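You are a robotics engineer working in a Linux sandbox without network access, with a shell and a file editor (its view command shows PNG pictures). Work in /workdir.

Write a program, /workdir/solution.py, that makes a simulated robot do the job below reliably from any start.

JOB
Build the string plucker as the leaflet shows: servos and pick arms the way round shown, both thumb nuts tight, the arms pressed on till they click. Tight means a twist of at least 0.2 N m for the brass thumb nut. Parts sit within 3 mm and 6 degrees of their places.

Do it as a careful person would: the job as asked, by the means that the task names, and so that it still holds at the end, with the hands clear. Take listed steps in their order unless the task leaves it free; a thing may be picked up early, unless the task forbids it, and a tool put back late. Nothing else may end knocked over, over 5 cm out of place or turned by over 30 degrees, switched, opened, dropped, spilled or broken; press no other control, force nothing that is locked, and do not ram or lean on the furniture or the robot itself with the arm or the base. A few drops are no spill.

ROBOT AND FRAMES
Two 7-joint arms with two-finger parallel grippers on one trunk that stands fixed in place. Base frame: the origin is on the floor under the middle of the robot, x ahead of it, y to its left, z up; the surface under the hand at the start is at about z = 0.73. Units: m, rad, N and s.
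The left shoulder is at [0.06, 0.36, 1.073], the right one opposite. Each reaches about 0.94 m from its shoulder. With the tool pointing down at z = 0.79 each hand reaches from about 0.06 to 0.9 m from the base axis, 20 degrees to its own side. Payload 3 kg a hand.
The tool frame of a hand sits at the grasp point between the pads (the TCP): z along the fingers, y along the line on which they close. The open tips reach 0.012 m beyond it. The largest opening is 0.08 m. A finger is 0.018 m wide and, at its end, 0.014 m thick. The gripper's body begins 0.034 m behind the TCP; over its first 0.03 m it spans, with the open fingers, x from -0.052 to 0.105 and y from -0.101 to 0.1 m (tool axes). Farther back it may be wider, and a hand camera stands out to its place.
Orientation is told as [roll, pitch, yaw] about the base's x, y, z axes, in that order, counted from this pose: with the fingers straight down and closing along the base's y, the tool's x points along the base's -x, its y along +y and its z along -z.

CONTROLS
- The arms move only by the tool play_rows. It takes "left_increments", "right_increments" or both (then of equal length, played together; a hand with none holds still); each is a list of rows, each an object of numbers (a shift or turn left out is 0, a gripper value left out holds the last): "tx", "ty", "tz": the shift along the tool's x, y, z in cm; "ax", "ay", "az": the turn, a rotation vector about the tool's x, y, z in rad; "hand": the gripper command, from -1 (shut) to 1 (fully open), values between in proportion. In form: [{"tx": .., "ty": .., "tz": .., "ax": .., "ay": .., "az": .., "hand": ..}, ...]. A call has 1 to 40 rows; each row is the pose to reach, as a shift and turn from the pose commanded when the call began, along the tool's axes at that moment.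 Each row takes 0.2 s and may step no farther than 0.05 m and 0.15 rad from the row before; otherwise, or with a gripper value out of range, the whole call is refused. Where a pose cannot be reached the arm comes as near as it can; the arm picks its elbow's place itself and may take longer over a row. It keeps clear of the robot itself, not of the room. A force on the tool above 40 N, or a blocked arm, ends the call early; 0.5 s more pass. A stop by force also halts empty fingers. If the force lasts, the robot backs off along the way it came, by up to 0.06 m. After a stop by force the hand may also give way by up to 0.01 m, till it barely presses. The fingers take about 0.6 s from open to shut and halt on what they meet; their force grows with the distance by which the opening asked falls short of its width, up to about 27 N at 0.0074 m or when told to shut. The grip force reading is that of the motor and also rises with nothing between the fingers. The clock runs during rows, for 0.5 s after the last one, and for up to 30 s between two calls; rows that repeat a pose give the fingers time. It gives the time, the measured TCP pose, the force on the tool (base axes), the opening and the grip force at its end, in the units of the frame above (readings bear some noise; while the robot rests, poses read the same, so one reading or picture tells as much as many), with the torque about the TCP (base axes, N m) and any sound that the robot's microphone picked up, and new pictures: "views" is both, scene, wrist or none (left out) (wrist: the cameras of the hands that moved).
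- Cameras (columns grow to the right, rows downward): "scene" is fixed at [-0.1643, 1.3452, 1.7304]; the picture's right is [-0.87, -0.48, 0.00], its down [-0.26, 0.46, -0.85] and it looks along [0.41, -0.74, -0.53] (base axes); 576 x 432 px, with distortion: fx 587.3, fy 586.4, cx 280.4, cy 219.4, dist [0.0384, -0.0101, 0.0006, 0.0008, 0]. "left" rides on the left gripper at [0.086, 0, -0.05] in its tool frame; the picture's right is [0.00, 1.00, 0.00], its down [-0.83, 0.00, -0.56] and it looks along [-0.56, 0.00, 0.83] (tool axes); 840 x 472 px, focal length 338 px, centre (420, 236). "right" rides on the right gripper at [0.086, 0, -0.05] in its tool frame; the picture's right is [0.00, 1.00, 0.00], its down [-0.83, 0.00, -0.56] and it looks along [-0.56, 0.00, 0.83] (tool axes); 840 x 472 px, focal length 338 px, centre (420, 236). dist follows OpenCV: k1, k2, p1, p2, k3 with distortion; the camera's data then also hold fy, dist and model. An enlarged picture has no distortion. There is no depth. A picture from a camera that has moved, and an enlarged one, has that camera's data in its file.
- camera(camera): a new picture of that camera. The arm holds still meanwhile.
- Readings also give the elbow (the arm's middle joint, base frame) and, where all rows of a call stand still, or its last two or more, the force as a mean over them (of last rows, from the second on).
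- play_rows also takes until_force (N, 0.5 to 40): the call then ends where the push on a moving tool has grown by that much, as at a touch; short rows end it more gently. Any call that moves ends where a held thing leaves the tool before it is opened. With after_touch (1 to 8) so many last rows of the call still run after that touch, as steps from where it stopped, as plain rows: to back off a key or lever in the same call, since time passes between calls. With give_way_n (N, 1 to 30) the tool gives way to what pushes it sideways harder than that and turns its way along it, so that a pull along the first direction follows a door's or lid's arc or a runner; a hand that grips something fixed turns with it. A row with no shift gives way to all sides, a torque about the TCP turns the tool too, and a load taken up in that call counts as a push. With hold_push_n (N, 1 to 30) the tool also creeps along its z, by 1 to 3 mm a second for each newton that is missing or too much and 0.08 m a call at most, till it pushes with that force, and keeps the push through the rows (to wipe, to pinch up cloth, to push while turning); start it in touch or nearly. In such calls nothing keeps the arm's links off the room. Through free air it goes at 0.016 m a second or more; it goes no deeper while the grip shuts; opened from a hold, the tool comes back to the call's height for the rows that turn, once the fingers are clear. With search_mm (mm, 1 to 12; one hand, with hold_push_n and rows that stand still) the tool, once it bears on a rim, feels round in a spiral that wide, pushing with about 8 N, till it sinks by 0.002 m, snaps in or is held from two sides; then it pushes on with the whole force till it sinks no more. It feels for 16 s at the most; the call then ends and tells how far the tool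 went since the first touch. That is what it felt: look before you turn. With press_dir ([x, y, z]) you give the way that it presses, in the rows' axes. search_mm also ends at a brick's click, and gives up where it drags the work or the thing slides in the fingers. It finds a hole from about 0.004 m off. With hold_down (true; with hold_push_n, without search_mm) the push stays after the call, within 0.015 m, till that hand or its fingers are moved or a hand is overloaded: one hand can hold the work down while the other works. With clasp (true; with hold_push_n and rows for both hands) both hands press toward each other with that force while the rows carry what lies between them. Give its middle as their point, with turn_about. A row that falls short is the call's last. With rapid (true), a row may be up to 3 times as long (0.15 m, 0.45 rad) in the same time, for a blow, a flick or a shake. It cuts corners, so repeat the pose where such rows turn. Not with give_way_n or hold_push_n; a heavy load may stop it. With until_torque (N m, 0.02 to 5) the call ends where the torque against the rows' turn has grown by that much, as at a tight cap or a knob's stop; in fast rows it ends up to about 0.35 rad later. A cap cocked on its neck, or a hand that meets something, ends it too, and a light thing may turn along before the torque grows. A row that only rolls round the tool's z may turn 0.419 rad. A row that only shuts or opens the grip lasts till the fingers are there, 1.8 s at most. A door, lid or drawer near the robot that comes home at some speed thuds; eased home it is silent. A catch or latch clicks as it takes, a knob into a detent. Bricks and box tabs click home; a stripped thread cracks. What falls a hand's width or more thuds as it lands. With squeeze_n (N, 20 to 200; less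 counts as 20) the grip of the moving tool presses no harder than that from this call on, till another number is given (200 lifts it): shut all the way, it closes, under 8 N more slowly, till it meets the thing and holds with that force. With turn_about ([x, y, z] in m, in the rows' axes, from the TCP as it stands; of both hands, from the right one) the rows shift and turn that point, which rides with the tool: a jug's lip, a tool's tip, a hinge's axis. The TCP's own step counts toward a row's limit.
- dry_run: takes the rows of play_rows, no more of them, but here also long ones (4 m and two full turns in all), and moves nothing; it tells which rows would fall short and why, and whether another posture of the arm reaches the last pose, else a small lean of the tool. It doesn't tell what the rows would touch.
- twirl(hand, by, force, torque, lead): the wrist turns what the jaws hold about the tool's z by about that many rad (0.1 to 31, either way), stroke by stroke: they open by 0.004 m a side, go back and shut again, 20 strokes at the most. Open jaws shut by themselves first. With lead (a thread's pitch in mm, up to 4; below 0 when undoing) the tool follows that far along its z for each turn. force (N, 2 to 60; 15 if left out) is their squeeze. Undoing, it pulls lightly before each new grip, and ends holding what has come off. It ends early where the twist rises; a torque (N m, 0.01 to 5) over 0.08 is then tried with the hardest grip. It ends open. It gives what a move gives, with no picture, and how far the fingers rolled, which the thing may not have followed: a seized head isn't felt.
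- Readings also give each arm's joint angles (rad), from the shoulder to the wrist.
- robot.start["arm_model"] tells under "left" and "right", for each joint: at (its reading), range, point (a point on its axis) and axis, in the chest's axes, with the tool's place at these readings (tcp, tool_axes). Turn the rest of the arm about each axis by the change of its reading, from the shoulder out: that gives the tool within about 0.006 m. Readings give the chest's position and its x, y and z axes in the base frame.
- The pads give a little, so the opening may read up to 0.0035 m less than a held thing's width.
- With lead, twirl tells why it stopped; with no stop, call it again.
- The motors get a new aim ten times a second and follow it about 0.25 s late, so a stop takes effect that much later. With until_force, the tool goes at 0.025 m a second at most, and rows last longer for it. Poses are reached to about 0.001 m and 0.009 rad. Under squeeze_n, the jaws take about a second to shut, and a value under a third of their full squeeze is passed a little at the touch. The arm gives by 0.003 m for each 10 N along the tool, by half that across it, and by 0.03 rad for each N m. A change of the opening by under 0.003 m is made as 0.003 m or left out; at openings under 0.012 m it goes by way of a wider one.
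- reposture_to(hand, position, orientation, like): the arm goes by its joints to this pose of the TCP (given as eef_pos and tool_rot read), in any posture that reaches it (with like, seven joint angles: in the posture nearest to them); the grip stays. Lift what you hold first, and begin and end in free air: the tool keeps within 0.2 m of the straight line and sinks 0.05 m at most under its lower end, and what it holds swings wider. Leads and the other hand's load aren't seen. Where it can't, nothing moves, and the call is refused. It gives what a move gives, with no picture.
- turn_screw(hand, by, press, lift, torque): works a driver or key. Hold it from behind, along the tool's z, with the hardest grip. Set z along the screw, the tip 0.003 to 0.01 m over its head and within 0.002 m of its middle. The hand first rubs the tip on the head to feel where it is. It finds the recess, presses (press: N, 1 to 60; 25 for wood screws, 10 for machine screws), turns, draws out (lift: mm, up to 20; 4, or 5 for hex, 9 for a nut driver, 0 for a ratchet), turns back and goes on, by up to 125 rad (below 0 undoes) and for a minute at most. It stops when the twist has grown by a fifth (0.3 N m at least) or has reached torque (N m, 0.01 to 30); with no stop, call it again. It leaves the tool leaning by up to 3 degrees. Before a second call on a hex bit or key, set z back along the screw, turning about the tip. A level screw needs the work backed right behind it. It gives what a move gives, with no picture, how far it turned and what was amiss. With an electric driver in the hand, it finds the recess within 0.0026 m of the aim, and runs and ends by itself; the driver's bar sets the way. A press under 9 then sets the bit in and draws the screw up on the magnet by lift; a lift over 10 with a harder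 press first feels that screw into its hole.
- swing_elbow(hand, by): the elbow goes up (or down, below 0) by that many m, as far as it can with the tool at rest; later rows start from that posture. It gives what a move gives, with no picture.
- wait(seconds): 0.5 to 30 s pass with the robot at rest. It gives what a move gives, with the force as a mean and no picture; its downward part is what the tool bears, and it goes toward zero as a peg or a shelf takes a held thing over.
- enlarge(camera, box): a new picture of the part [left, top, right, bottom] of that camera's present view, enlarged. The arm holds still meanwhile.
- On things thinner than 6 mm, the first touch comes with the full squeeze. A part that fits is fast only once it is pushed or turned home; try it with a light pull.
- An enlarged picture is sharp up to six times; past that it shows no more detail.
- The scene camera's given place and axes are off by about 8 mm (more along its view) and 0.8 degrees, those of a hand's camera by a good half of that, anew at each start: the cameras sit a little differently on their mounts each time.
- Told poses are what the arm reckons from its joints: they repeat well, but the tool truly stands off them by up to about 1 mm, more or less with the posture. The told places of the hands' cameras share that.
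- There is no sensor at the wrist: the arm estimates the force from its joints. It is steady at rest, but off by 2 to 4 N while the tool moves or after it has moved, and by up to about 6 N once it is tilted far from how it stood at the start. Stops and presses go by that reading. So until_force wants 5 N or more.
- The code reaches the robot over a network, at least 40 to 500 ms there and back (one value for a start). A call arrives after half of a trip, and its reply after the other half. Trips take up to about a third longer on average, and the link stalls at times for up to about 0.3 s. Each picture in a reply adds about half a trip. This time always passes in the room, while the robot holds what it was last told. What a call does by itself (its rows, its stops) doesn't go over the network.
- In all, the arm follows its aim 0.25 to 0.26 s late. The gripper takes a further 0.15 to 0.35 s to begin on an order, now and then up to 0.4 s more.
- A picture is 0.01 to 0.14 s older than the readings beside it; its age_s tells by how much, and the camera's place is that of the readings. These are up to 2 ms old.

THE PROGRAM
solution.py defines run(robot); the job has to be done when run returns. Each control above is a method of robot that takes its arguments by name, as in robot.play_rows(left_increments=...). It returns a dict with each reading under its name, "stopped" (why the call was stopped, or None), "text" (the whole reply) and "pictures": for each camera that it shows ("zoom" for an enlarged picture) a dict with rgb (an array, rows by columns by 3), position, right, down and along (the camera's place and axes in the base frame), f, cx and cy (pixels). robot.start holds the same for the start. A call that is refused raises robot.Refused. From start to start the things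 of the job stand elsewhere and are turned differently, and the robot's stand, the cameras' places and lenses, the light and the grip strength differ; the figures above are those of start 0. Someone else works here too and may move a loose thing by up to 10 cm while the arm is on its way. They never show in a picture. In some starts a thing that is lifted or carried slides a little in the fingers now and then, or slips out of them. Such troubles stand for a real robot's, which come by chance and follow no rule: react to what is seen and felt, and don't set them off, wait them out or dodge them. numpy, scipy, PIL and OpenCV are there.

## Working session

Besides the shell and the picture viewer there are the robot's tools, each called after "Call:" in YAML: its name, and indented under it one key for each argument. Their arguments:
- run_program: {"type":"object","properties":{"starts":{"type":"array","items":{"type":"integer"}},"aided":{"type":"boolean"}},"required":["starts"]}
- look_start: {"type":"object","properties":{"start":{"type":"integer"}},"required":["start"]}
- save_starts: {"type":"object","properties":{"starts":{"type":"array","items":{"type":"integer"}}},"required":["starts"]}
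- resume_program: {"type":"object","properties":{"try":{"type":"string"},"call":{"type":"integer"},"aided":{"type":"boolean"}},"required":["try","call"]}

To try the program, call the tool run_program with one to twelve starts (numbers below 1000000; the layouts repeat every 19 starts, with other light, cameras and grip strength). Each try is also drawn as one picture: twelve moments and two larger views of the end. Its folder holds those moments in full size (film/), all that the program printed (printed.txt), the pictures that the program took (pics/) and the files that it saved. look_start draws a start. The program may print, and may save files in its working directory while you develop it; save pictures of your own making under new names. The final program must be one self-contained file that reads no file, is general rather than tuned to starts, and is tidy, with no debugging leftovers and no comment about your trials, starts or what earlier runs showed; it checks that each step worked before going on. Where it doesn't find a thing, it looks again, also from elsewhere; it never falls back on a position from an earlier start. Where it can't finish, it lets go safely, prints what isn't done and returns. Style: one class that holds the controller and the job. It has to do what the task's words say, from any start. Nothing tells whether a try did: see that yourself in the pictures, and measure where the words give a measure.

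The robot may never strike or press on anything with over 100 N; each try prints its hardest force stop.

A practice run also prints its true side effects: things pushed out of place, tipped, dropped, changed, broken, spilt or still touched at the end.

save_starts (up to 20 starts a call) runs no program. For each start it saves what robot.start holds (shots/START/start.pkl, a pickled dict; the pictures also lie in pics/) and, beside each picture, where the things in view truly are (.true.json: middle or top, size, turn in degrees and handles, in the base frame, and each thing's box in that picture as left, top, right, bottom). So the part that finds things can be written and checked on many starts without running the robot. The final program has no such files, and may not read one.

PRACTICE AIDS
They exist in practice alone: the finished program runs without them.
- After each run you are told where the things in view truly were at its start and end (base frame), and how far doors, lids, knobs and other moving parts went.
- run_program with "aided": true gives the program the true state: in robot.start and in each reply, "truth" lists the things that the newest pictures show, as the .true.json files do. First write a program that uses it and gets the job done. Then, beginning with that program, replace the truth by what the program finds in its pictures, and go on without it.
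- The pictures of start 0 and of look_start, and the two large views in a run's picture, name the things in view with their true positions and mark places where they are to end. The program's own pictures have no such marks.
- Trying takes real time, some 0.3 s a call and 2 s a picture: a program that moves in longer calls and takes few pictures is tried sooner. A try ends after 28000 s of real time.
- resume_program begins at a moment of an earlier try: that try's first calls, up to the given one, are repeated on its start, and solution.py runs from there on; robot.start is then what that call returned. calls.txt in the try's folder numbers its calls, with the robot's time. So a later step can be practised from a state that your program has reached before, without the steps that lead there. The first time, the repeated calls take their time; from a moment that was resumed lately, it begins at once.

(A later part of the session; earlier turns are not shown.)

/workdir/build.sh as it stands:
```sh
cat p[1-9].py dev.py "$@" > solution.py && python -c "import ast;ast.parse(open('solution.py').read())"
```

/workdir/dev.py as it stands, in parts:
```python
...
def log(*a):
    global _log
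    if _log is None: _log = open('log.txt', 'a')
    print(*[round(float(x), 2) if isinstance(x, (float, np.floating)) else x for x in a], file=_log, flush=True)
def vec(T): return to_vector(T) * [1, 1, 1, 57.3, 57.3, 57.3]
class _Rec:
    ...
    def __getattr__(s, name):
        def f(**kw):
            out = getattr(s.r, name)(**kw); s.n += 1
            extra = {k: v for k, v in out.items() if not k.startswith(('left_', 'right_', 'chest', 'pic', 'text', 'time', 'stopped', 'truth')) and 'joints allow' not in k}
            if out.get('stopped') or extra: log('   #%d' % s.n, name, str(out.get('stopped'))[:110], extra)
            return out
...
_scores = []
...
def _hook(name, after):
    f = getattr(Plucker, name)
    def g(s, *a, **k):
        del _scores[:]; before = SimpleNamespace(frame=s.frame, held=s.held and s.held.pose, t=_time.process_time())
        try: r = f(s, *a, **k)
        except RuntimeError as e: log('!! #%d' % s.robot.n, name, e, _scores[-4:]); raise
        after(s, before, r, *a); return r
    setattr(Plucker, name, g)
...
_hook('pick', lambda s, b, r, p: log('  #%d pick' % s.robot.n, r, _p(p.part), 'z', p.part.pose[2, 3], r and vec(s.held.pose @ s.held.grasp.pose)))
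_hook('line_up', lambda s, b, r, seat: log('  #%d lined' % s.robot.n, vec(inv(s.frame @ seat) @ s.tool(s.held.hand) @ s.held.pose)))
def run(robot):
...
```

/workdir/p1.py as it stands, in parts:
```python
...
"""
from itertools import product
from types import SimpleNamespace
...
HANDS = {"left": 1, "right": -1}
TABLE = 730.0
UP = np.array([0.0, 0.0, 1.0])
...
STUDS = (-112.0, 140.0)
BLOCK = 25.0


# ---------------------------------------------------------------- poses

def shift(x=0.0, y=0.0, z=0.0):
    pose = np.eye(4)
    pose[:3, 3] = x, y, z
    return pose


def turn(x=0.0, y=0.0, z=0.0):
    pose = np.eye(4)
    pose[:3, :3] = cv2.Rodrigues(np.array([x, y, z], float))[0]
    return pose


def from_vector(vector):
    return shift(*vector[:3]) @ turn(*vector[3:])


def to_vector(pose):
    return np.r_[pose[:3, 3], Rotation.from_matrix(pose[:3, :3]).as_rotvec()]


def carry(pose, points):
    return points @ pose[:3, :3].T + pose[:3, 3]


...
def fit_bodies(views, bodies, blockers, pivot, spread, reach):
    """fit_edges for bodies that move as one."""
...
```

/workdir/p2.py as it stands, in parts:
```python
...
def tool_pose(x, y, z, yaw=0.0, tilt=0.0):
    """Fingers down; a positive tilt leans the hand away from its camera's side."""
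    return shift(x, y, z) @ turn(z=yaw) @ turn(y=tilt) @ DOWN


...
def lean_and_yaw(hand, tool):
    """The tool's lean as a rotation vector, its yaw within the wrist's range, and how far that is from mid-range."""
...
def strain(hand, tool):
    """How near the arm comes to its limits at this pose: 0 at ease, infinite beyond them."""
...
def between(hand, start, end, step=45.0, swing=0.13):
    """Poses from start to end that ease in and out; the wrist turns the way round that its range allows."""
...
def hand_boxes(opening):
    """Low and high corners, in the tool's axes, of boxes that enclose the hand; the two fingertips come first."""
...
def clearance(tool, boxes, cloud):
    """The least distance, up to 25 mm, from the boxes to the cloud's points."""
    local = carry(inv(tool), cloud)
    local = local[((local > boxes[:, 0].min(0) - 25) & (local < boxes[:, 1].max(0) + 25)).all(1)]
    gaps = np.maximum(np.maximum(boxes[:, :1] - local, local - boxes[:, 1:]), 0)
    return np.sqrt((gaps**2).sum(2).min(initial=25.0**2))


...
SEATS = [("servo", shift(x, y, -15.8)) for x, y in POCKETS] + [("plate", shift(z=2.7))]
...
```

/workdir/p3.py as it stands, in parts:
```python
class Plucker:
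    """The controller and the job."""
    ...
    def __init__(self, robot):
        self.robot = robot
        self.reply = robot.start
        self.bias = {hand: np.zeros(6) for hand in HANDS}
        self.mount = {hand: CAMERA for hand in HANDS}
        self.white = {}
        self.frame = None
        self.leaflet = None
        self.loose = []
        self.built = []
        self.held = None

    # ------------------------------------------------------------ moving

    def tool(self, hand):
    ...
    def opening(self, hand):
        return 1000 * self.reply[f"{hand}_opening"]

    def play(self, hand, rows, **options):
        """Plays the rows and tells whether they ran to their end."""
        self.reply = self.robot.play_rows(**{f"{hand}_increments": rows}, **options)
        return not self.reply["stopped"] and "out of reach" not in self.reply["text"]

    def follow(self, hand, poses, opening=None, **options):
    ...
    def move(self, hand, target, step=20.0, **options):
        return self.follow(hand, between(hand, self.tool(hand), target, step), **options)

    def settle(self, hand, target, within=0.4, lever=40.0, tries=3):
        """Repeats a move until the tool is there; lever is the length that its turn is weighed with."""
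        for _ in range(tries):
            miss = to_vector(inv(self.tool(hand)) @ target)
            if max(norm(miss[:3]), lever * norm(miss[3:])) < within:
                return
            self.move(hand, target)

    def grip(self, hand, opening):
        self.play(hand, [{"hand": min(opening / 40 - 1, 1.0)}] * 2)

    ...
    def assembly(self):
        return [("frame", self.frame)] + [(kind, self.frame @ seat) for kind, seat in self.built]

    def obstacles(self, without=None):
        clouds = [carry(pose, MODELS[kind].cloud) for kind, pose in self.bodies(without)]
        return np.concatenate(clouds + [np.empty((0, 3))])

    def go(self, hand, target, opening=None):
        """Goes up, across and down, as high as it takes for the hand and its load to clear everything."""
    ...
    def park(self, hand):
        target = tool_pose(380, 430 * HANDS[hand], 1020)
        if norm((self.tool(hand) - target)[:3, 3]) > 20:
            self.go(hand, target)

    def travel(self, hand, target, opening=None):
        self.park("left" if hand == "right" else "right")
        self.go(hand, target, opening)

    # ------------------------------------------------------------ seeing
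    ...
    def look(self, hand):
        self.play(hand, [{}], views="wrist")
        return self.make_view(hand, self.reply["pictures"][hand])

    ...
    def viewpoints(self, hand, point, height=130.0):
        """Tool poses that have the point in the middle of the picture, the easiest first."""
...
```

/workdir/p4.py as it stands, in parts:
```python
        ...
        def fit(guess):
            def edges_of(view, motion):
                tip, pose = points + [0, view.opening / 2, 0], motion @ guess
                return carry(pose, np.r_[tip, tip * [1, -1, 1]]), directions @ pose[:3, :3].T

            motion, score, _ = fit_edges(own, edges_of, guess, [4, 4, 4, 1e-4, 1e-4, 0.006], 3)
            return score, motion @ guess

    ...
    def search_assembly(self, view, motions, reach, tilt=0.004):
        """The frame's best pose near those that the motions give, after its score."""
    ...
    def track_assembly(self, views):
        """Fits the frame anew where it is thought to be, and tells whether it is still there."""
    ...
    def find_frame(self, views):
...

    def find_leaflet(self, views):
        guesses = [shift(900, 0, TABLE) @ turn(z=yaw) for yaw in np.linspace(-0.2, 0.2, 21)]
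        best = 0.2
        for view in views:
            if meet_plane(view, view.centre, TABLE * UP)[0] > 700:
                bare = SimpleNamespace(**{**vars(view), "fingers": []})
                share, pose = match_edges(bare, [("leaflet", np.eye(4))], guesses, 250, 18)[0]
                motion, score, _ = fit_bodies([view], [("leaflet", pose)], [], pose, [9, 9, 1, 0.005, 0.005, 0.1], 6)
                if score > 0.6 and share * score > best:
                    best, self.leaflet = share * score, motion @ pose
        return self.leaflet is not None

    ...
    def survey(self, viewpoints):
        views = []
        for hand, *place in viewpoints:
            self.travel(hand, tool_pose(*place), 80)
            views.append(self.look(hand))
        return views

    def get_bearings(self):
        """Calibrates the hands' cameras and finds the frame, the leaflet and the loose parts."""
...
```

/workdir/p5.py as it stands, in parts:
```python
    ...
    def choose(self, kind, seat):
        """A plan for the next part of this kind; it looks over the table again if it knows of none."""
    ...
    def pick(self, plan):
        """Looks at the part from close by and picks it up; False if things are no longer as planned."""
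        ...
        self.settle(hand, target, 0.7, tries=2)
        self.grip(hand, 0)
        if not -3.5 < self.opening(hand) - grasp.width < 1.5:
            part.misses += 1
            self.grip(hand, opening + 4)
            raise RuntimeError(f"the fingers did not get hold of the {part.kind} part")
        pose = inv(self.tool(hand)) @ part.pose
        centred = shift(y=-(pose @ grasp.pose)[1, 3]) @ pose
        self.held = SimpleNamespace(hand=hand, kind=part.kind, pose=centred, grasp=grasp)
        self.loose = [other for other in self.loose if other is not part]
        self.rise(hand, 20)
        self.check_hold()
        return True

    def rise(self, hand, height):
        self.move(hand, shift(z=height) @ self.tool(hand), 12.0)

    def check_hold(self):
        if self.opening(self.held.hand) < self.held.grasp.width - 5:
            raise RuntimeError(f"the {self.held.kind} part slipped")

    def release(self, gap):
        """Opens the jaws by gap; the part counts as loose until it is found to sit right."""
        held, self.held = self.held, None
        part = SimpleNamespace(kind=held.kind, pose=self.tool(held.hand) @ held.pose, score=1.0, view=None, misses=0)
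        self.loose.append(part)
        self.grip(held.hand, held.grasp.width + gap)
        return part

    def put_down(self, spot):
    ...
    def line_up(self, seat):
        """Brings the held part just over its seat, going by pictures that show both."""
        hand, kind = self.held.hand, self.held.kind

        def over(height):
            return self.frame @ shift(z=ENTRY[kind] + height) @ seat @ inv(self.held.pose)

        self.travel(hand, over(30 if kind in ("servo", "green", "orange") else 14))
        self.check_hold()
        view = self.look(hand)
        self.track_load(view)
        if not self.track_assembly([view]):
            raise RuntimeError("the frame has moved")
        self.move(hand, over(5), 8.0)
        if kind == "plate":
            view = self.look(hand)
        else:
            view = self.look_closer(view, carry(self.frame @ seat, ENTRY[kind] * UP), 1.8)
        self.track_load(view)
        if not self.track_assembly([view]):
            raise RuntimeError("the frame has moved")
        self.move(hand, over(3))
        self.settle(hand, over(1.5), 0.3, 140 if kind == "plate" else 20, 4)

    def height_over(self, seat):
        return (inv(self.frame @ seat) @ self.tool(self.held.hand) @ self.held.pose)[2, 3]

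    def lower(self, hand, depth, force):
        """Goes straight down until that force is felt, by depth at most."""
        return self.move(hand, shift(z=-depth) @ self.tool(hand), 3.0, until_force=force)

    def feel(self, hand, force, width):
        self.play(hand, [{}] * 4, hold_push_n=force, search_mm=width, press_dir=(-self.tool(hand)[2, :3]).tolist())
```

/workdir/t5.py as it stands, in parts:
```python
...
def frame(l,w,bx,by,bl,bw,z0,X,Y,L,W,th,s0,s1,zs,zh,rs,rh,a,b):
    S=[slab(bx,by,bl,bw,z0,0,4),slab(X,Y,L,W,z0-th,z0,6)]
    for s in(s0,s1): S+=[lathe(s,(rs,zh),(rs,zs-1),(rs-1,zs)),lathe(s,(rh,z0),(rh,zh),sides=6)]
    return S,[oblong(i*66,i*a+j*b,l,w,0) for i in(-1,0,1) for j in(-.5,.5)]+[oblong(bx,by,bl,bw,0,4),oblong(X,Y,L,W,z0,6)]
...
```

```bash
cd /workdir && sed -E 's/(right|left) joints allow[^|]*]//; s/(right|left)_//g; s/\| opening[^|]*\|[^|]*//' runs/018_start0/log.txt | grep -v -E 'enlarge|load|frame' | cut -c1-380
```

```text
over [   0.67    0.01   29.59   -0.65   -0.16 -179.  ] time_s: 606.0 | wrist_force: [1.0, -1.1, 1.6] | wrist_torque: [0.32, 0.22, -0.24] | 
   #329 play_rows None {'heard': 'snap'}
pressed [   0.      1.29   25.19   -0.93    0.2  -178.89] time_s: 609.3 | wrist_force: [-9.6, -11.7, 30.5] | wrist_torque: [0.08, 0.48, -0.17] |  | heard: snap [('pic', [0.645, 0.166, 0.785], -82.0)]
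look [   0.29    1.4    25.07   -0.84    0.23 -178.97] time_s: 610.4 | wrist_force: [-9.2, -11.5, 30.5] | wrist_torque: [0.09, 0.49, -0.19] | 
  check 0.97 [ 0.8   0.49  0.94  0.29 -0.49  0.26]
up [   0.68   -0.49   43.4    -0.61    0.23 -179.15] time_s: 613.0 | wrist_force: [0.6, -0.2, -0.2] | wrist_torque: [-0.06, 0.06, -0.16] | 
#332 t=613 9 o(619,-99,-136)0.93 left cost 3.4 w 14 tilt 0 False cpu 2.72
  #343 pick True o(617,-100,-136)0.93 z 729.94 [-0.12 -0.   -0.07 -0.03  0.3  -0.22]
  #353 lined [ 0.14 -0.33  6.71  0.15 -0.08  0.12]
   #354 play_rows stopped in row 5 (left hand): the force on the tool changed by as much as was asked; the commanded pose now li {}
  arm at 1.31
over [ 0.48  0.2  30.1  -0.04  0.23 -0.82] time_s: 658.1 | wrist_force: [-1.5, -0.1, 0.5] | wrist_torque: [-0.01, -0.27, 0.0] | 
   #360 play_rows stopped in row 9 (left hand): the force on the tool changed by as much as was asked; the commanded pose now li {'heard': 'snap'}
pressed [ 0.77  0.85 25.2  -0.04  0.11 -0.82] time_s: 660.9 | wrist_force: [-2.5, 1.1, 4.4] | wrist_torque: [-0.09, -0.16, 0.04] |  | heard: snap | stopped in row 9 (left hand): the force on the tool changed by as much as was asked; the commanded pose now lies on the row's line, as far along as the tool got 
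look [ 0.8   0.78 25.47 -0.03  0.18 -0.81] time_s: 661.8 | wrist_force: [-2.6, 1.0, 5.2] | wrist_torque: [-0.1, -0.17, 0.04] | 
  check 0.99 [-0.81 -0.26  0.71  0.21  0.02  0.75]
up [ 0.2   0.04 59.59  0.27  0.43 -0.77] time_s: 664.4 | wrist_force: [-1.2, 0.7, -0.5] | wrist_torque: [-0.03, -0.17, 0.06] | 
#363 t=664 10 o(706,-128,107)0.94 right cost 3.21 w 14 tilt 0 False cpu 5.41
  #372 pick True o(709,-128,107)0.93 z 730.2 [0.02 0.   0.85 0.08 0.05 0.39]
  #382 lined [ 0.15  0.46  7.18 -0.06 -0.08 -0.11]
   #383 play_rows stopped in row 5 (right hand): the force on the tool changed by as much as was asked; the commanded pose now l {}
  arm at 1.18
over [   0.13   -0.19   29.59   -1.12   -0.33 -179.38] time_s: 707.4 | wrist_force: [2.0, -1.0, 0.5] | wrist_torque: [0.33, 0.26, -0.16] | 
   #389 play_rows None {'heard': 'snap'}
pressed [   0.61   -0.17   25.38   -1.66    0.39 -179.04] time_s: 710.7 | wrist_force: [0.2, -1.5, 29.2] | wrist_torque: [0.07, 0.41, -0.15] |  | heard: snap [('pic', [0.633, 0.098, 0.785], -82.0), ('pic', [0.613, 0.162, 0.785], -82.0), ('pic', [0.645, 0.166, 0.785], -82.0)]
look [   0.69   -0.33   25.15   -1.72    0.37 -178.99] time_s: 711.7 | wrist_force: [0.2, -1.6, 29.4] | wrist_torque: [0.07, 0.42, -0.15] | 
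  check 0.97 [ 0.32 -0.17  0.32 -0.3  -0.34 -0.78]
up [   0.81   -2.68   43.33   -0.82   -1.31 -178.95] time_s: 714.4 | wrist_force: [1.9, 1.0, -0.7] | wrist_torque: [-0.13, 0.3, -0.25] | 
#392 t=714 11 o(525,-139,63)0.92 left cost 5.62 w 14 tilt 0.2 False cpu 8.08
  #401 pick True o(522,-139,65)0.94 z 729.92 [ 0.47  0.   -0.51  0.55 -0.08 -0.4 ]
  #408 lined [0.22 0.09 6.37 0.25 0.05 0.21]
   #409 play_rows stopped in row 6 (left hand): the force on the tool changed by as much as was asked; the commanded pose now li {}
  arm at 0.77
over [ 0.36  0.01 30.46 -0.84  0.2  -0.1 ] time_s: 759.8 | wrist_force: [-1.7, 1.2, -0.7] | wrist_torque: [-0.21, -0.21, 0.0] | 
10 [ 0.86  0.61 25.76 -0.61  0.2  -0.1 ] time_s: 762.0 | wrist_force: [-2.7, 1.6, 9.9] | wrist_torque: [-0.09, -0.13, 0.02] |  
14 [ 1.08  0.78 25.65 -0.55  0.2  -0.1 ] time_s: 763.9 | wrist_force: [-3.8, 3.0, 15.6] | wrist_torque: [-0.07, -0.11, 0.01] |  
18 [ 1.11  0.98 25.55 -0.55  0.2  -0.1 ] time_s: 765.8 | wrist_force: [-4.7, 3.6, 17.7] | wrist_torque: [-0.05, -0.09, 0.01] |  
   #421 play_rows None {'heard': 'snap'}
22 [ 0.79  0.81 24.45 -0.44  0.14 -0.1 ] time_s: 767.7 | wrist_force: [-5.5, 2.8, 21.3] | wrist_torque: [-0.01, -0.14, 0.0] |  | heard: snap 
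26 [ 0.91  0.99 24.45 -0.44  0.2  -0.1 ] time_s: 769.7 | wrist_force: [-8.1, 5.5, 26.4] | wrist_torque: [0.03, -0.09, 0.01] |  
30 [ 0.94  1.19 24.45 -0.44  0.2  -0.1 ] time_s: 771.6 | wrist_force: [-9.7, 6.6, 30.5] | wrist_torque: [0.05, -0.05, 0.02] |  
pressed [ 0.94  1.19 24.45 -0.44  0.2  -0.1 ] time_s: 771.6 | wrist_force: [-9.7, 6.6, 30.5] | wrist_torque: [0.05, -0.05, 0.02] |  
look [ 1.3   1.3  24.43 -0.44  0.21 -0.1 ] time_s: 772.5 | wrist_force: [-9.6, 6.4, 30.4] | wrist_torque: [0.05, -0.05, 0.02] | 
  check 0.92 [-0.14  0.47 -0.12  0.14  0.24  0.35]
up [-0.16 -0.26 45.01 -0.6   0.07 -0.08] time_s: 775.2 | wrist_force: [-1.5, 1.0, -1.5] | wrist_torque: [-0.13, -0.19, 0.01] | 
```

```bash
cd /workdir && export OPENBLAS_NUM_THREADS=1; cat > p6.py <<'E'
    # ------------------------------------------------------------ the job

    def inspect(self, hand, kind, seat):
        """Looks at a part that was let go over its seat; its shift and turn from the seat, or None if it isn't there."""
        height = self.frame[2, 3] + 70 - self.tool(hand)[2, 3]
        self.settle(hand, shift(z=height) @ self.tool(hand), 4)
        view = self.look(hand)
        others = list(self.built)
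        self.built = others + [(kind, seat)]
        found = self.track_assembly([view])
        self.built = others
        if not found:
            self.relocate_frame(view)
        pose, sideways = self.frame @ seat, 0.3 if kind == "nut" else 0.7
        spread = [sideways, sideways, 3, 0.03, 0.03, 1e-4 if kind == "nut" else 0.1]
        fits = []
        for guess in (pose @ shift(z=height) for height in (0, 3, 6, 10, 14)):
            motion, score, _ = fit_bodies([view], [(kind, guess)], self.assembly(), guess, spread, 3)
            fits.append((score, to_vector(inv(pose) @ motion @ guess)))
        score, offset = max(fits, key=lambda fit: fit[0])
        return offset if score > 0.65 else None

    @staticmethod
    def sits(kind, offset):
        leeway = 0.012 if kind == "plate" else 0.08
        return offset is not None and norm(offset[:2]) < 2.5 and offset[2] < 1.6 and norm(offset[3:]) < leeway

    def press(self, hand, point, force):
        """Presses on a point of the assembly with the shut fingertips, and tells whether a click was heard."""
        cloud = self.obstacles()
        tools = [self.frame @ tool_pose(*point + 17 * UP, yaw) for yaw in np.arange(4) * np.pi / 2]
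        target = min(tools, key=lambda tool: strain(hand, tool) - tool[:3, 0] @ self.tool(hand)[:3, 0]
                     - 3 * min(clearance(tool, hand_boxes(0), cloud), 3))
        self.go(hand, shift(z=14) @ target)
        self.grip(hand, 0)
        self.settle(hand, target, 0.8)
        self.play(hand, [{}] * 12, hold_push_n=force)
        clicked = any(sound in str(self.reply.get("heard")) for sound in ("snap", "click"))
        self.settle(hand, shift(z=20) @ target, 3)
        return clicked

    def seat_servo(self, hand, seat):
        self.insert(seat, 4)
        self.release(8)
        offset = self.inspect(hand, "servo", seat)
        if offset is not None and not self.sits("servo", offset):
            self.press(hand, carry(seat, np.array([-8, 0, 30 + offset[2]])), 8)
            offset = self.inspect(hand, "servo", seat)
        return offset

    def seat_plate(self, hand, seat):
        self.insert(seat, self.held.grasp.drop + 1)
        self.release(6)
        offset = self.inspect(hand, "plate", seat)
        for x in (-33, 33):
            if offset is not None and not self.sits("plate", offset):
                self.press(hand, carry(seat @ from_vector(offset), np.array([x, 0, 12.8])), 10)
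                offset = self.inspect(hand, "plate", seat)
        return offset

    def free_sweep(self, hand, place, most):
        """The yaws between which the open hand can turn at this place, clockwise and by most rad at most."""
        cloud, boxes = self.obstacles(), hand_boxes(34)
        cloud = cloud[(norm((cloud - place)[:, :2], axis=1) > 16) & (cloud[:, 2] > place[2] - 12)]
        _, yaw, twist = lean_and_yaw(hand, tool_pose(*place))
        twists = np.arange(-2.4, 2.41, 0.1)
        tools = [tool_pose(*place, yaw - twist + other) for other in twists]
        free = [clearance(tool, boxes[:6], cloud) > 2.5 and clearance(tool, boxes[6:], cloud) > 6 for tool in tools]
        spans = [(twists[last], twists[first]) for first, last in combinations(range(len(free)), 2)
                 if all(free[first:last + 1]) and twists[last] - twists[first] < most + 0.01]
        if not spans:
            raise RuntimeError("there is no room to turn the nut")
        return yaw - twist + np.array(max(spans, key=lambda span: span[0] - span[1] - abs(sum(span)) / 20))

    def regrip(self, hand, target):
        self.grip(hand, 34)
        self.follow(hand, between(hand, self.tool(hand), target))
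        self.settle(hand, target, 0.8, tries=1)
        self.grip(hand, 0)
        if not 22 < self.opening(hand) < 27:
            raise RuntimeError("the fingers missed the nut")

    def twist(self, hand):
        return self.reply[f"{hand}_wrist_torque"][2]

    def run_down(self, hand, seat, height):
        """Spins the nut down from that height with the fingertips above the servos; gives the idle twists."""
        def place(lift):
            return carry(self.frame @ seat, (18 + max(lift, 4)) * UP)

        first, last = self.free_sweep(hand, place(0), 3.0)
        self.go(hand, tool_pose(*place(height), first), 34)
        twists = []
        for lift in np.arange(height, -0.8, (last - first) / (2 * np.pi) * PITCH):
            self.regrip(hand, tool_pose(*place(lift), first))
            if not self.move(hand, tool_pose(*place(lift - 1.5), last), until_torque=0.18):
                break
            twists.append(self.twist(hand))
        self.grip(hand, 34)
        return twists

    def tighten(self, hand, seat, idle):
        """Turns the nut with a deep grip until two strokes in a row have met the twist asked for."""
        place = carry(self.frame @ seat, 13.3 * UP)
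        first, last = self.free_sweep(hand, place, 1.1)
        self.go(hand, tool_pose(*place + 16 * UP, first), 34)
        self.settle(hand, tool_pose(*place + 16 * UP, first), 0.8)
        peaks = [0.0]
        while len(peaks) < 12 and min(peaks[-2:]) < 1.2 * TIGHT:
            self.regrip(hand, tool_pose(*place, first))
            twists = []
            for _ in range(8):
                self.play(hand, [{"az": (first - last) / 16}, {"az": (first - last) / 8}])
                twists.append(self.twist(hand) - idle)
            peaks.append(np.mean(sorted(twists)[-3:]))
            log('   twists', np.array(twists), self.opening(hand))
        self.grip(hand, 34)
        return max(peaks)

    def seat_nut(self, hand, seat):
        self.insert(seat, 9)
        height, twists = self.height_over(seat), [0.0]
        self.release(8)
        for _ in range(3):
            twists += self.run_down(hand, seat, height)
            offset = self.inspect(hand, "nut", seat)
            if offset is None or offset[2] < 1.5:
                break
            height = offset[2]
        log('   idle', np.array(twists))
        if self.sits("nut", offset):
            twist = self.tighten(hand, seat, np.median(twists))
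            if twist < TIGHT:
                self.flaws.append(f"a thumb nut took a twist of only {twist:.2f} N m")
            offset = self.inspect(hand, "nut", seat)
        return offset

    def seat_arm(self, hand, seat):
        kind = self.held.kind
        self.insert(seat, 3)
        self.release(4)
        if not any(self.press(hand, carry(seat, 14 * UP), force) for force in (27, 30)):
            self.flaws.append(f"a {kind} arm was not heard to click")
        return self.inspect(hand, kind, seat)

    def mount_part(self, kind, seat):
        """One go at getting a part of this kind onto its seat."""
        if not self.held:
            plan = self.choose(kind, seat)
            if not self.pick(plan):
                return
        plan = self.held.plan
        if plan.spot is not None:
            self.put_down(plan.spot)
            return
        self.line_up(plan.seat)
        seating = {"servo": self.seat_servo, "plate": self.seat_plate, "nut": self.seat_nut}.get(kind, self.seat_arm)
        offset = seating(plan.hand, plan.seat)
        self.loose.pop()
        if not self.sits(kind, offset):
            raise SystemError(f"the {kind} part does not sit right")
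        self.built.append((kind, seat))

    def recover(self, hand):
        if self.held and self.opening(hand) < self.held.grasp.width - 5:
            self.held = None
        if not self.held:
            self.grip(hand, self.opening(hand) + 6)
        self.rise(hand, max(0, TABLE + 100 - self.tool(hand)[2, 3]))

    def build(self):
        self.get_bearings()
        goes = 0
        while len(self.built) < len(SEATS) and goes < 8:
            count = len(self.built)
            try:
                self.mount_part(*SEATS[count])
            except RuntimeError as setback:
                print(f"Setback: {setback}.")
                if "within reach" in str(setback):
                    break
                self.recover(self.hand)
            goes = goes + 1 if len(self.built) == count else 0
        for hand in HANDS:
            self.park(hand)
        print(len(self.built), self.flaws)


def run(robot):
    Plucker(robot).build()
E
python - <<'E'
def sub(f,*pairs):
    s=open(f).read()
    for a,b in pairs:
        assert s.count(a)>=1,(f,a)
        s=s.replace(a,b)
    open(f,'w').write(s)
open('ed.py','w').write('''def sub(f,*pairs):
    s=open(f).read()
    for a,b in pairs:
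        assert s.count(a)>=1,(f,a)
        s=s.replace(a,b)
    open(f,'w').write(s)
def cut(f,a,b,new):
    s=open(f).read(); i=s.index(a); j=s.index(b,i) if b else len(s)
    open(f,'w').write(s[:i]+new+s[j:])
''')
sub('p1.py',("import product","import combinations, product"),("BLOCK = 25.0\n","BLOCK = 25.0\nPITCH = 1.0\nTIGHT = 0.2\n"))
sub('p3.py',("        self.held = None\n","        self.held = None\n        self.hand = \"left\"\n        self.flaws = []\n"),
 ('''        self.park("left" if hand == "right" else "right")
''','''        self.park("left" if hand == "right" else "right")
        self.hand = hand
'''))
sub('p4.py',('''    def find_leaflet(''','''    def relocate_frame(self, view):
        """Finds the frame after it has moved: in this view, else from farther up."""
        turns = [self.frame @ turn(z=yaw) @ inv(self.frame) for yaw in np.linspace(-0.6, 0.6, 31)]
        score, pose = self.search_assembly(view, turns, 110)
        if score > 0.72:
            self.frame = pose
            return
        for _, tool in self.viewpoints(view.hand, self.frame[:3, 3], 170)[:9:3]:
            self.go(view.hand, tool)
            if self.find_frame([self.look(view.hand)]):
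                break
        else:
            any(self.find_frame(self.survey(viewpoints)) for viewpoints in self.VIEWPOINTS)
        raise RuntimeError("the frame was not where it had been")

    def find_leaflet('''),
 ("self.travel(hand, tool_pose(*place), 80)","self.travel(hand, tool_pose(*place), None if self.held else 80)"))
sub('p5.py',("pose=centred, grasp=grasp)","pose=centred, grasp=grasp, plan=plan)"),
('''        if not self.track_assembly([view]):
            raise RuntimeError("the frame has moved")
''','''        if not self.track_assembly([view]):
            self.relocate_frame(view)
            raise RuntimeError("the frame has moved")
'''),
('''    def feel(self, hand, force, width):
        self.play(hand, [{}] * 4, hold_push_n=force, search_mm=width, press_dir=(-self.tool(hand)[2, :3]).tolist())
''','''    def insert(self, seat, enough):
        """Lowers the held part until it is that near its seat; it feels for the way in if it catches."""
        hand = self.held.hand
        self.check_hold()
        self.lower(hand, self.height_over(seat) + 4, 7)
        self.check_hold()
        if self.height_over(seat) > enough:
            self.play(hand, [{}] * 4, hold_push_n=10, search_mm=2, press_dir=(-self.tool(hand)[2, :3]).tolist())
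        if self.height_over(seat) > enough:
            raise RuntimeError(f"the {self.held.kind} part did not go in")

'''))
sub('dev.py',("_hook('line_up',","""_hook('insert', lambda s, b, r, seat, e: log('  #%d inserted' % s.robot.n, s.height_over(seat)))
_hook('inspect', lambda s, b, r, *a: log('  #%d inspect' % s.robot.n, _scores[-5:], r is not None and r * [1, 1, 1, 57, 57, 57]))
_hook('relocate_frame', lambda s, b, r, *a: log('  #%d relocated' % s.robot.n, vec(s.frame)))
_hook('mount_part', lambda s, b, r, *a: 0)
_hook('line_up',"""),
("if out.get('stopped') or extra:","extra.pop(next((k for k in extra if 'times;' in k), 0), 0)\n            if (out.get('stopped') and 'as much as was asked' not in out['stopped']) or extra:"))
E
sh build.sh
```

```text
(no output)
```

Call:
run_program:
  starts: [19,20,21,23,25,26]

```text
start 19: the program ran to its end; ended at 1126 s after 441 calls; force stops 0; side effects: none; picture: runs/019_start19/film.png
truly, at the start (base frame, m): plucker frame middle [0.645, 0.105, 0.753], turned -83.0 degrees; clamp plate middle [0.775, 0.11, 0.737], turned -90.0 degrees; mini servo middle [0.516, 0.178, 0.749], turned -1.0 degrees; mini servo middle [0.511, 0.398, 0.749], turned 42.0 degrees; mini servo middle [0.439, 0.143, 0.749], turned 69.0 degrees; mini servo middle [0.782, 0.307, 0.749], turned -139.0 degrees; mini servo middle [0.6, 0.351, 0.749], turned 83.0 degrees; mini servo middle [0.678, 0.441, 0.749], turned 127.0 degrees; pick arm middle [0.529, -0.128, 0.743], turned 66.0 degrees; pick arm middle [0.704, -0.117, 0.743], turned 108.0 degrees; pick arm middle [0.61, -0.109, 0.743], turned -137.0 degrees; pick arm middle [0.795, -0.077, 0.743], turned 65.0 degrees; pick arm middle [0.44, 0.074, 0.743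], turned 98.0 degrees; pick arm middle [0.781, -0.21, 0.743], turned -73.0 degrees; brass thumb nut middle [0.507, 0.082, 0.737], turned 149.0 degrees; brass thumb nut middle [0.67, -0.273, 0.737], turned -21.0 degrees
truly, at the end (base frame, m): plucker frame middle [0.645, 0.104, 0.753], turned -83.0 degrees; clamp plate middle [0.648, 0.105, 0.765], turned -83.0 degrees; mini servo middle [0.643, 0.185, 0.758], turned -83.0 degrees; mini servo middle [0.612, 0.181, 0.758], turned -83.0 degrees; mini servo middle [0.63, 0.117, 0.758], turned -83.0 degrees; mini servo middle [0.649, 0.053, 0.758], turned -83.0 degrees; mini servo middle [0.68, 0.057, 0.758], turned -83.0 degrees; mini servo middle [0.662, 0.121, 0.758], turned -83.0 degrees; pick arm middle [0.529, -0.128, 0.743], turned 66.0 degrees; pick arm middle [0.704, -0.117, 0.743], turned 108.0 degrees; pick arm middle [0.61, -0.109, 0.743], turned -137.0 degrees; pick arm middle [0.795, -0.077, 0.743], turned 65.0 degrees; pick arm middle [0.44, 0.074, 0.743], turned 98.0 degrees; pick arm middle [0.781, -0.21, 0.743], turned -73.0 degrees; brass thumb nut middle [0.632, 0.23, 0.769], turned -86.0 degrees; brass thumb nut middle [0.664, -0.02, 0.77], turned 142.0 degrees
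Setback: the fingers did not get hold of the plate part.
Setback: the right hand was held up: stopped in row 6 (right hand): the held thing left the tool; the commanded pose is now the measured one.
Setback: the fingers missed the nut.
Setback: the right hand was held up: stopped in row 9 (right hand): the arm was blocked (forearm on something outside); the commanded pose is now the measured one.
Setback: the right hand was held up: stopped in row 2 (right hand): the arm was blocked (forearm on something outside); the commanded pose is now the measured one.
Setback: the right hand was held up: stopped in row 2 (right hand): the arm was blocked (forearm on something outside); the commanded pose is now the measured one.
CRASH

start 20: the program ran to its end; ended at 452 s after 245 calls; force stops 0; side effects: none; picture: runs/019_start20/film.png
truly, at the start (base frame, m): plucker frame middle [0.681, 0.094, 0.753], turned 87.0 degrees; clamp plate middle [0.812, 0.013, 0.737], turned -87.0 degrees; mini servo middle [0.736, 0.327, 0.749], turned -167.0 degrees; mini servo middle [0.513, 0.332, 0.749], turned 132.0 degrees; mini servo middle [0.584, 0.285, 0.749], turned -14.0 degrees; mini servo middle [0.766, 0.255, 0.749], turned -83.0 degrees; mini servo middle [0.486, -0.027, 0.749], turned 81.0 degrees; mini servo middle [0.715, 0.382, 0.749], turned -141.0 degrees; pick arm middle [0.529, -0.116, 0.743], turned -172.0 degrees; pick arm middle [0.438, -0.16, 0.743], turned 123.0 degrees; pick arm middle [0.657, -0.32, 0.743], turned -152.0 degrees; pick arm middle [0.65, -0.188, 0.743], turned 67.0 degrees; pick arm middle [0.641, -0.268, 0.743], turned -88.0 degrees; pick arm middle [0.75, -0.302, 0.743], turned -18.0 degrees; brass thumb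 nut middle [0.627, -0.11, 0.737], turned 74.0 degrees; brass thumb nut middle [0.771, -0.191, 0.737], turned -149.0 degrees
truly, at the end (base frame, m): plucker frame middle [0.678, 0.094, 0.753], turned 85.0 degrees; clamp plate middle [0.674, 0.094, 0.764], turned 85.0 degrees; mini servo middle [0.653, 0.148, 0.758], turned 85.0 degrees; mini servo middle [0.658, 0.082, 0.758], turned 85.0 degrees; mini servo middle [0.663, 0.015, 0.758], turned 86.0 degrees; mini servo middle [0.69, 0.079, 0.758], turned 85.0 degrees; mini servo middle [0.684, 0.146, 0.758], turned 85.0 degrees; mini servo middle [0.695, 0.013, 0.758], turned 85.0 degrees; pick arm middle [0.529, -0.116, 0.743], turned -172.0 degrees; pick arm middle [0.657, -0.32, 0.743], turned -152.0 degrees; pick arm middle [0.65, -0.188, 0.743], turned 67.0 degrees; pick arm middle [0.641, -0.268, 0.743], turned -88.0 degrees; pick arm middle [0.75, -0.302, 0.743], turned -18.0 degrees; brass thumb nut middle [0.665, -0.031, 0.773], turned 55.0 degrees; brass thumb nut middle [0.771, -0.191, 0.737], turned -149.0 degrees; plucker leaflet middle [0.976, 0.01, 0.863], turned -90.0 degrees
Setback: the fingers did not get down to the servo part.
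CRASH

start 21: the program ran to its end; ended at 730 s after 330 calls; force stops 0; side effects: none; picture: runs/019_start21/film.png
truly, at the start (base frame, m): plucker frame middle [0.639, -0.068, 0.753], turned -88.0 degrees; clamp plate middle [0.767, -0.001, 0.737], turned -90.0 degrees; mini servo middle [0.7, 0.227, 0.749], turned -118.0 degrees; mini servo middle [0.617, 0.147, 0.749], turned -72.0 degrees; mini servo middle [0.659, 0.164, 0.749], turned 102.0 degrees; mini servo middle [0.535, 0.108, 0.749], turned 176.0 degrees; mini servo middle [0.499, -0.085, 0.749], turned -90.0 degrees; mini servo middle [0.662, 0.328, 0.749], turned -43.0 degrees; pick arm middle [0.528, -0.194, 0.743], turned 100.0 degrees; pick arm middle [0.444, -0.303, 0.743], turned -141.0 degrees; pick arm middle [0.496, -0.015, 0.743], turned 135.0 degrees; pick arm middle [0.651, -0.324, 0.743], turned -103.0 degrees; pick arm middle [0.516, -0.138, 0.743], turned 167.0 degrees; pick arm middle [0.803, -0.176, 0.743], turned 97.0 degrees; brass thumb nut middle [0.601, 0.212, 0.737], turned 90.0 degrees; brass thumb nut middle [0.502, -0.33, 0.737], turned 164.0 degrees
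truly, at the end (base frame, m): plucker frame middle [0.639, -0.068, 0.753], turned -89.0 degrees; clamp plate middle [0.641, -0.067, 0.765], turned -89.0 degrees; mini servo middle [0.626, -0.054, 0.758], turned -89.0 degrees; mini servo middle [0.669, -0.119, 0.758], turned -89.0 degrees; mini servo middle [0.613, 0.012, 0.758], turned -89.0 degrees; mini servo middle [0.645, 0.013, 0.758], turned -89.0 degrees; mini servo middle [0.657, -0.053, 0.758], turned -89.0 degrees; mini servo middle [0.638, -0.12, 0.758], turned -89.0 degrees; pick arm middle [0.528, -0.194, 0.743], turned 100.0 degrees; pick arm middle [0.444, -0.303, 0.743], turned -141.0 degrees; pick arm middle [0.496, -0.015, 0.743], turned 135.0 degrees; pick arm middle [0.651, -0.324, 0.743], turned -103.0 degrees; pick arm middle [0.516, -0.138, 0.743], turned 167.0 degrees; pick arm middle [0.803, -0.176, 0.743], turned 97.0 degrees; brass thumb nut middle [0.639, 0.059, 0.769], turned -162.0 degrees; brass thumb nut middle [0.645, -0.193, 0.774], turned 21.0 degrees
CRASH

start 23: the program ran to its end; ended at 537 s after 230 calls; force stops 0; side effects: none; picture: runs/019_start23/film.png
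truly, at the start (base frame, m): plucker frame middle [0.684, 0.004, 0.753], turned 85.0 degrees; clamp plate middle [0.821, 0.01, 0.737], turned -93.0 degrees; mini servo middle [0.701, 0.227, 0.749], turned -172.0 degrees; mini servo middle [0.538, -0.046, 0.749], turned 172.0 degrees; mini servo middle [0.491, 0.132, 0.749], turned 50.0 degrees; mini servo middle [0.787, 0.205, 0.749], turned -34.0 degrees; mini servo middle [0.59, 0.204, 0.749], turned -148.0 degrees; mini servo middle [0.566, 0.282, 0.749], turned 42.0 degrees; pick arm middle [0.779, -0.243, 0.743], turned -26.0 degrees; pick arm middle [0.823, -0.18, 0.743], turned 121.0 degrees; pick arm middle [0.69, -0.31, 0.743], turned -122.0 degrees; pick arm middle [0.632, -0.206, 0.743], turned 23.0 degrees; pick arm middle [0.502, -0.149, 0.743], turned 142.0 degrees; pick arm middle [0.664, -0.381, 0.743], turned 19.0 degrees; brass thumb nut middle [0.803, 0.306, 0.737], turned 94.0 degrees; brass thumb nut middle [0.563, -0.125, 0.737], turned -47.0 degrees
truly, at the end (base frame, m): plucker frame middle [0.684, 0.005, 0.753], turned 84.0 degrees; clamp plate middle [0.681, 0.005, 0.764], turned 84.0 degrees; mini servo middle [0.66, 0.059, 0.758], turned 84.0 degrees; mini servo middle [0.668, -0.074, 0.758], turned 84.0 degrees; mini servo middle [0.699, -0.077, 0.758], turned 84.0 degrees; mini servo middle [0.691, 0.056, 0.758], turned 84.0 degrees; mini servo middle [0.695, -0.011, 0.758], turned 84.0 degrees; mini servo middle [0.664, -0.007, 0.758], turned 84.0 degrees; pick arm middle [0.779, -0.243, 0.743], turned -26.0 degrees; pick arm middle [0.823, -0.18, 0.743], turned 121.0 degrees; pick arm middle [0.69, -0.31, 0.743], turned -122.0 degrees; pick arm middle [0.632, -0.206, 0.743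], turned 23.0 degrees; pick arm middle [0.664, -0.381, 0.743], turned 19.0 degrees; brass thumb nut middle [0.803, 0.306, 0.737], turned 94.0 degrees; brass thumb nut middle [0.668, -0.12, 0.774], turned -106.0 degrees; plucker leaflet middle [0.983, -0.051, 0.863], turned -89.0 degrees
CRASH

start 25: the program ran to its end; ended at 482 s after 230 calls; force stops 1, the hardest at 40 N; side effects: none; picture: runs/019_start25/film.png
truly, at the start (base frame, m): plucker frame middle [0.521, -0.033, 0.753], turned -34.0 degrees; clamp plate middle [0.763, -0.05, 0.737], turned -96.0 degrees; mini servo middle [0.787, 0.138, 0.749], turned 119.0 degrees; mini servo middle [0.657, 0.142, 0.749], turned -145.0 degrees; mini servo middle [0.868, 0.226, 0.749], turned 76.0 degrees; mini servo middle [0.696, 0.217, 0.749], turned 173.0 degrees; mini servo middle [0.514, 0.203, 0.749], turned -160.0 degrees; mini servo middle [0.418, 0.203, 0.749], turned 127.0 degrees; pick arm middle [0.691, -0.239, 0.743], turned 43.0 degrees; pick arm middle [0.611, -0.188, 0.743], turned 21.0 degrees; pick arm middle [0.453, -0.345, 0.743], turned -156.0 degrees; pick arm middle [0.489, -0.211, 0.743], turned 74.0 degrees; pick arm middle [0.54, -0.368, 0.743], turned 66.0 degrees; pick arm middle [0.739, -0.315, 0.743], turned 85.0 degrees; brass thumb nut middle [0.627, 0.196, 0.737], turned 139.0 degrees; brass thumb nut middle [0.632, -0.381, 0.737], turned 6.0 degrees
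truly, at the end (base frame, m): plucker frame middle [0.52, -0.031, 0.753], turned -34.0 degrees; clamp plate middle [0.521, -0.028, 0.764], turned -34.0 degrees; mini servo middle [0.458, 0.021, 0.758], turned -34.0 degrees; mini servo middle [0.502, -0.033, 0.758], turned -34.0 degrees; mini servo middle [0.562, -0.061, 0.758], turned -34.0 degrees; mini servo middle [0.58, -0.035, 0.758], turned -34.0 degrees; mini servo middle [0.519, -0.007, 0.758], turned -34.0 degrees; mini servo middle [0.441, -0.005, 0.758], turned -33.0 degrees; pick arm middle [0.691, -0.239, 0.743], turned 43.0 degrees; pick arm middle [0.611, -0.188, 0.743], turned 21.0 degrees; pick arm middle [0.453, -0.345, 0.743], turned -156.0 degrees; pick arm middle [0.489, -0.211, 0.743], turned 74.0 degrees; pick arm middle [0.54, -0.368, 0.743], turned 66.0 degrees; pick arm middle [0.739, -0.315, 0.743], turned 85.0 degrees; brass thumb nut middle [0.418, 0.042, 0.773], turned 113.0 degrees; brass thumb nut middle [0.632, -0.381, 0.737], turned 6.0 degrees
Setback: the fingers did not get hold of the servo part.
CRASH

start 26: the program ran to its end; ended at 842 s after 427 calls; force stops 0; side effects: none; picture: runs/019_start26/film.png
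truly, at the start (base frame, m): plucker frame middle [0.496, 0.098, 0.753], turned -168.0 degrees; clamp plate middle [0.742, 0.094, 0.737], turned -90.0 degrees; mini servo middle [0.635, 0.22, 0.749], turned 14.0 degrees; mini servo middle [0.627, 0.32, 0.749], turned 145.0 degrees; mini servo middle [0.454, 0.286, 0.749], turned 144.0 degrees; mini servo middle [0.512, 0.356, 0.749], turned -175.0 degrees; mini servo middle [0.797, 0.332, 0.749], turned 4.0 degrees; mini servo middle [0.683, 0.474, 0.749], turned 140.0 degrees; pick arm middle [0.656, -0.162, 0.743], turned 14.0 degrees; pick arm middle [0.579, -0.314, 0.743], turned 84.0 degrees; pick arm middle [0.627, -0.099, 0.743], turned -22.0 degrees; pick arm middle [0.587, -0.217, 0.743], turned 57.0 degrees; pick arm middle [0.604, -0.044, 0.743], turned 154.0 degrees; pick arm middle [0.743, -0.136, 0.743], turned 91.0 degrees; brass thumb nut middle [0.594, 0.268, 0.737], turned 98.0 degrees; brass thumb nut middle [0.699, -0.21, 0.737], turned -103.0 degrees
truly, at the end (base frame, m): plucker frame middle [0.496, 0.099, 0.753], turned -168.0 degrees; clamp plate middle [0.497, 0.096, 0.765], turned -168.0 degrees; mini servo middle [0.445, 0.09, 0.758], turned -168.0 degrees; mini servo middle [0.57, 0.138, 0.758], turned -168.0 degrees; mini servo middle [0.514, 0.083, 0.758], turned -168.0 degrees; mini servo middle [0.451, 0.059, 0.758], turned -168.0 degrees; mini servo middle [0.507, 0.114, 0.758], turned -168.0 degrees; mini servo middle [0.576, 0.107, 0.758], turned -168.0 degrees; pick arm middle [0.656, -0.162, 0.743], turned 14.0 degrees; pick arm middle [0.627, -0.099, 0.743], turned -22.0 degrees; pick arm middle [0.587, -0.217, 0.743], turned 57.0 degrees; pick arm middle [0.604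, -0.044, 0.743], turned 154.0 degrees; pick arm middle [0.743, -0.136, 0.743], turned 91.0 degrees; brass thumb nut middle [0.62, 0.121, 0.769], turned -101.0 degrees; brass thumb nut middle [0.373, 0.07, 0.772], turned -76.0 degrees; purple plug middle [0.583, 0.56, 0.735], turned 90.0 degrees
Setback: the servo part slipped.
CRASH
```

```bash
cd /workdir; for d in runs/019_*; do echo == $d; grep -E '^!!|Error|heard.*thud|left the|out of reach|False' $d/log.txt | grep -v ' t=' | cut -c1-220 | head -14; tail -n 1 $d/log.txt | cut -c1-200; done
```

```text
== runs/019_start19
  #102 pick False s(441,143,69)0.90 z 729.96 False
!! #150 pick the fingers did not get hold of the plate part [0.8, 0.65]
!! #150 mount_part the fingers did not get hold of the plate part [0.8, 0.65]
  #154 pick False p(780,157,-90)0.89 z 730.5 False
   #289 play_rows stopped in row 6 (right hand): the held thing left the tool; the commanded pose is now the measured one {}
!! #289 line_up the right hand was held up: stopped in row 6 (right hand): the held thing left the tool; the commanded pose is now the measured one []
!! #289 mount_part the right hand was held up: stopped in row 6 (right hand): the held thing left the tool; the commanded pose is now the measured one []
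!! #337 mount_part the fingers missed the nut [0.85, 0.54, 0.5, 0.51]
  #341 pick False n(661,-19,-23)0.50 z 763.22 False
  #375 pick False n(661,-19,-23)0.50 z 763.22 False
  #409 pick False n(661,-19,-23)0.50 z 763.22 False
!! #432 choose the right hand was held up: stopped in row 9 (right hand): the arm was blocked (forearm on something outside); the commanded pose is now the measured one [0.96, 0.37, 0.83, 0.34]
!! #432 mount_part the right hand was held up: stopped in row 9 (right hand): the arm was blocked (forearm on something outside); the commanded pose is now the measured one [0.96, 0.37, 0.83, 0.34]
!! #435 choose the right hand was held up: stopped in row 2 (right hand): the arm was blocked (forearm on something outside); the commanded pose is now the measured one []

== runs/019_start20
  #25 pick False s(715,380,-140)0.80 z 728.83 False
!! #50 pick the fingers did not get down to the servo part [0.94, 0.43]
!! #50 mount_part the fingers did not get down to the servo part [0.94, 0.43]
  #184 pick False n(625,-110,0)0.50 z 729.76 False
    raise SystemError(f"the {kind} part does not sit right")
SystemError: the nut part does not sit right

== runs/019_start21
    raise SystemError(f"the {kind} part does not sit right")
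SystemError: the nut part does not sit right

== runs/019_start23
  #47 pick False s(589,202,-147)0.85 z 729.34 False
    raise SystemError(f"the {kind} part does not sit right")
SystemError: the nut part does not sit right

== runs/019_start25
!! #131 pick the fingers did not get hold of the servo part [0.93, 0.78]
!! #131 mount_part the fingers did not get hold of the servo part [0.93, 0.78]
    raise SystemError(f"the {kind} part does not sit right")
SystemError: the nut part does not sit right

== runs/019_start26
   #29 play_rows stopped in row 3 (left hand): the held thing left the tool; the commanded pose is now the measured one {}
!! #29 pick the servo part slipped [0.97, 0.87, 0.88, 0.73]
!! #29 mount_part the servo part slipped [0.97, 0.87, 0.88, 0.73]
  #77 pick False s(518,354,-173)0.90 z 729.84 False
    raise SystemError(f"the {kind} part does not sit right")
SystemError: the nut part does not sit right
```

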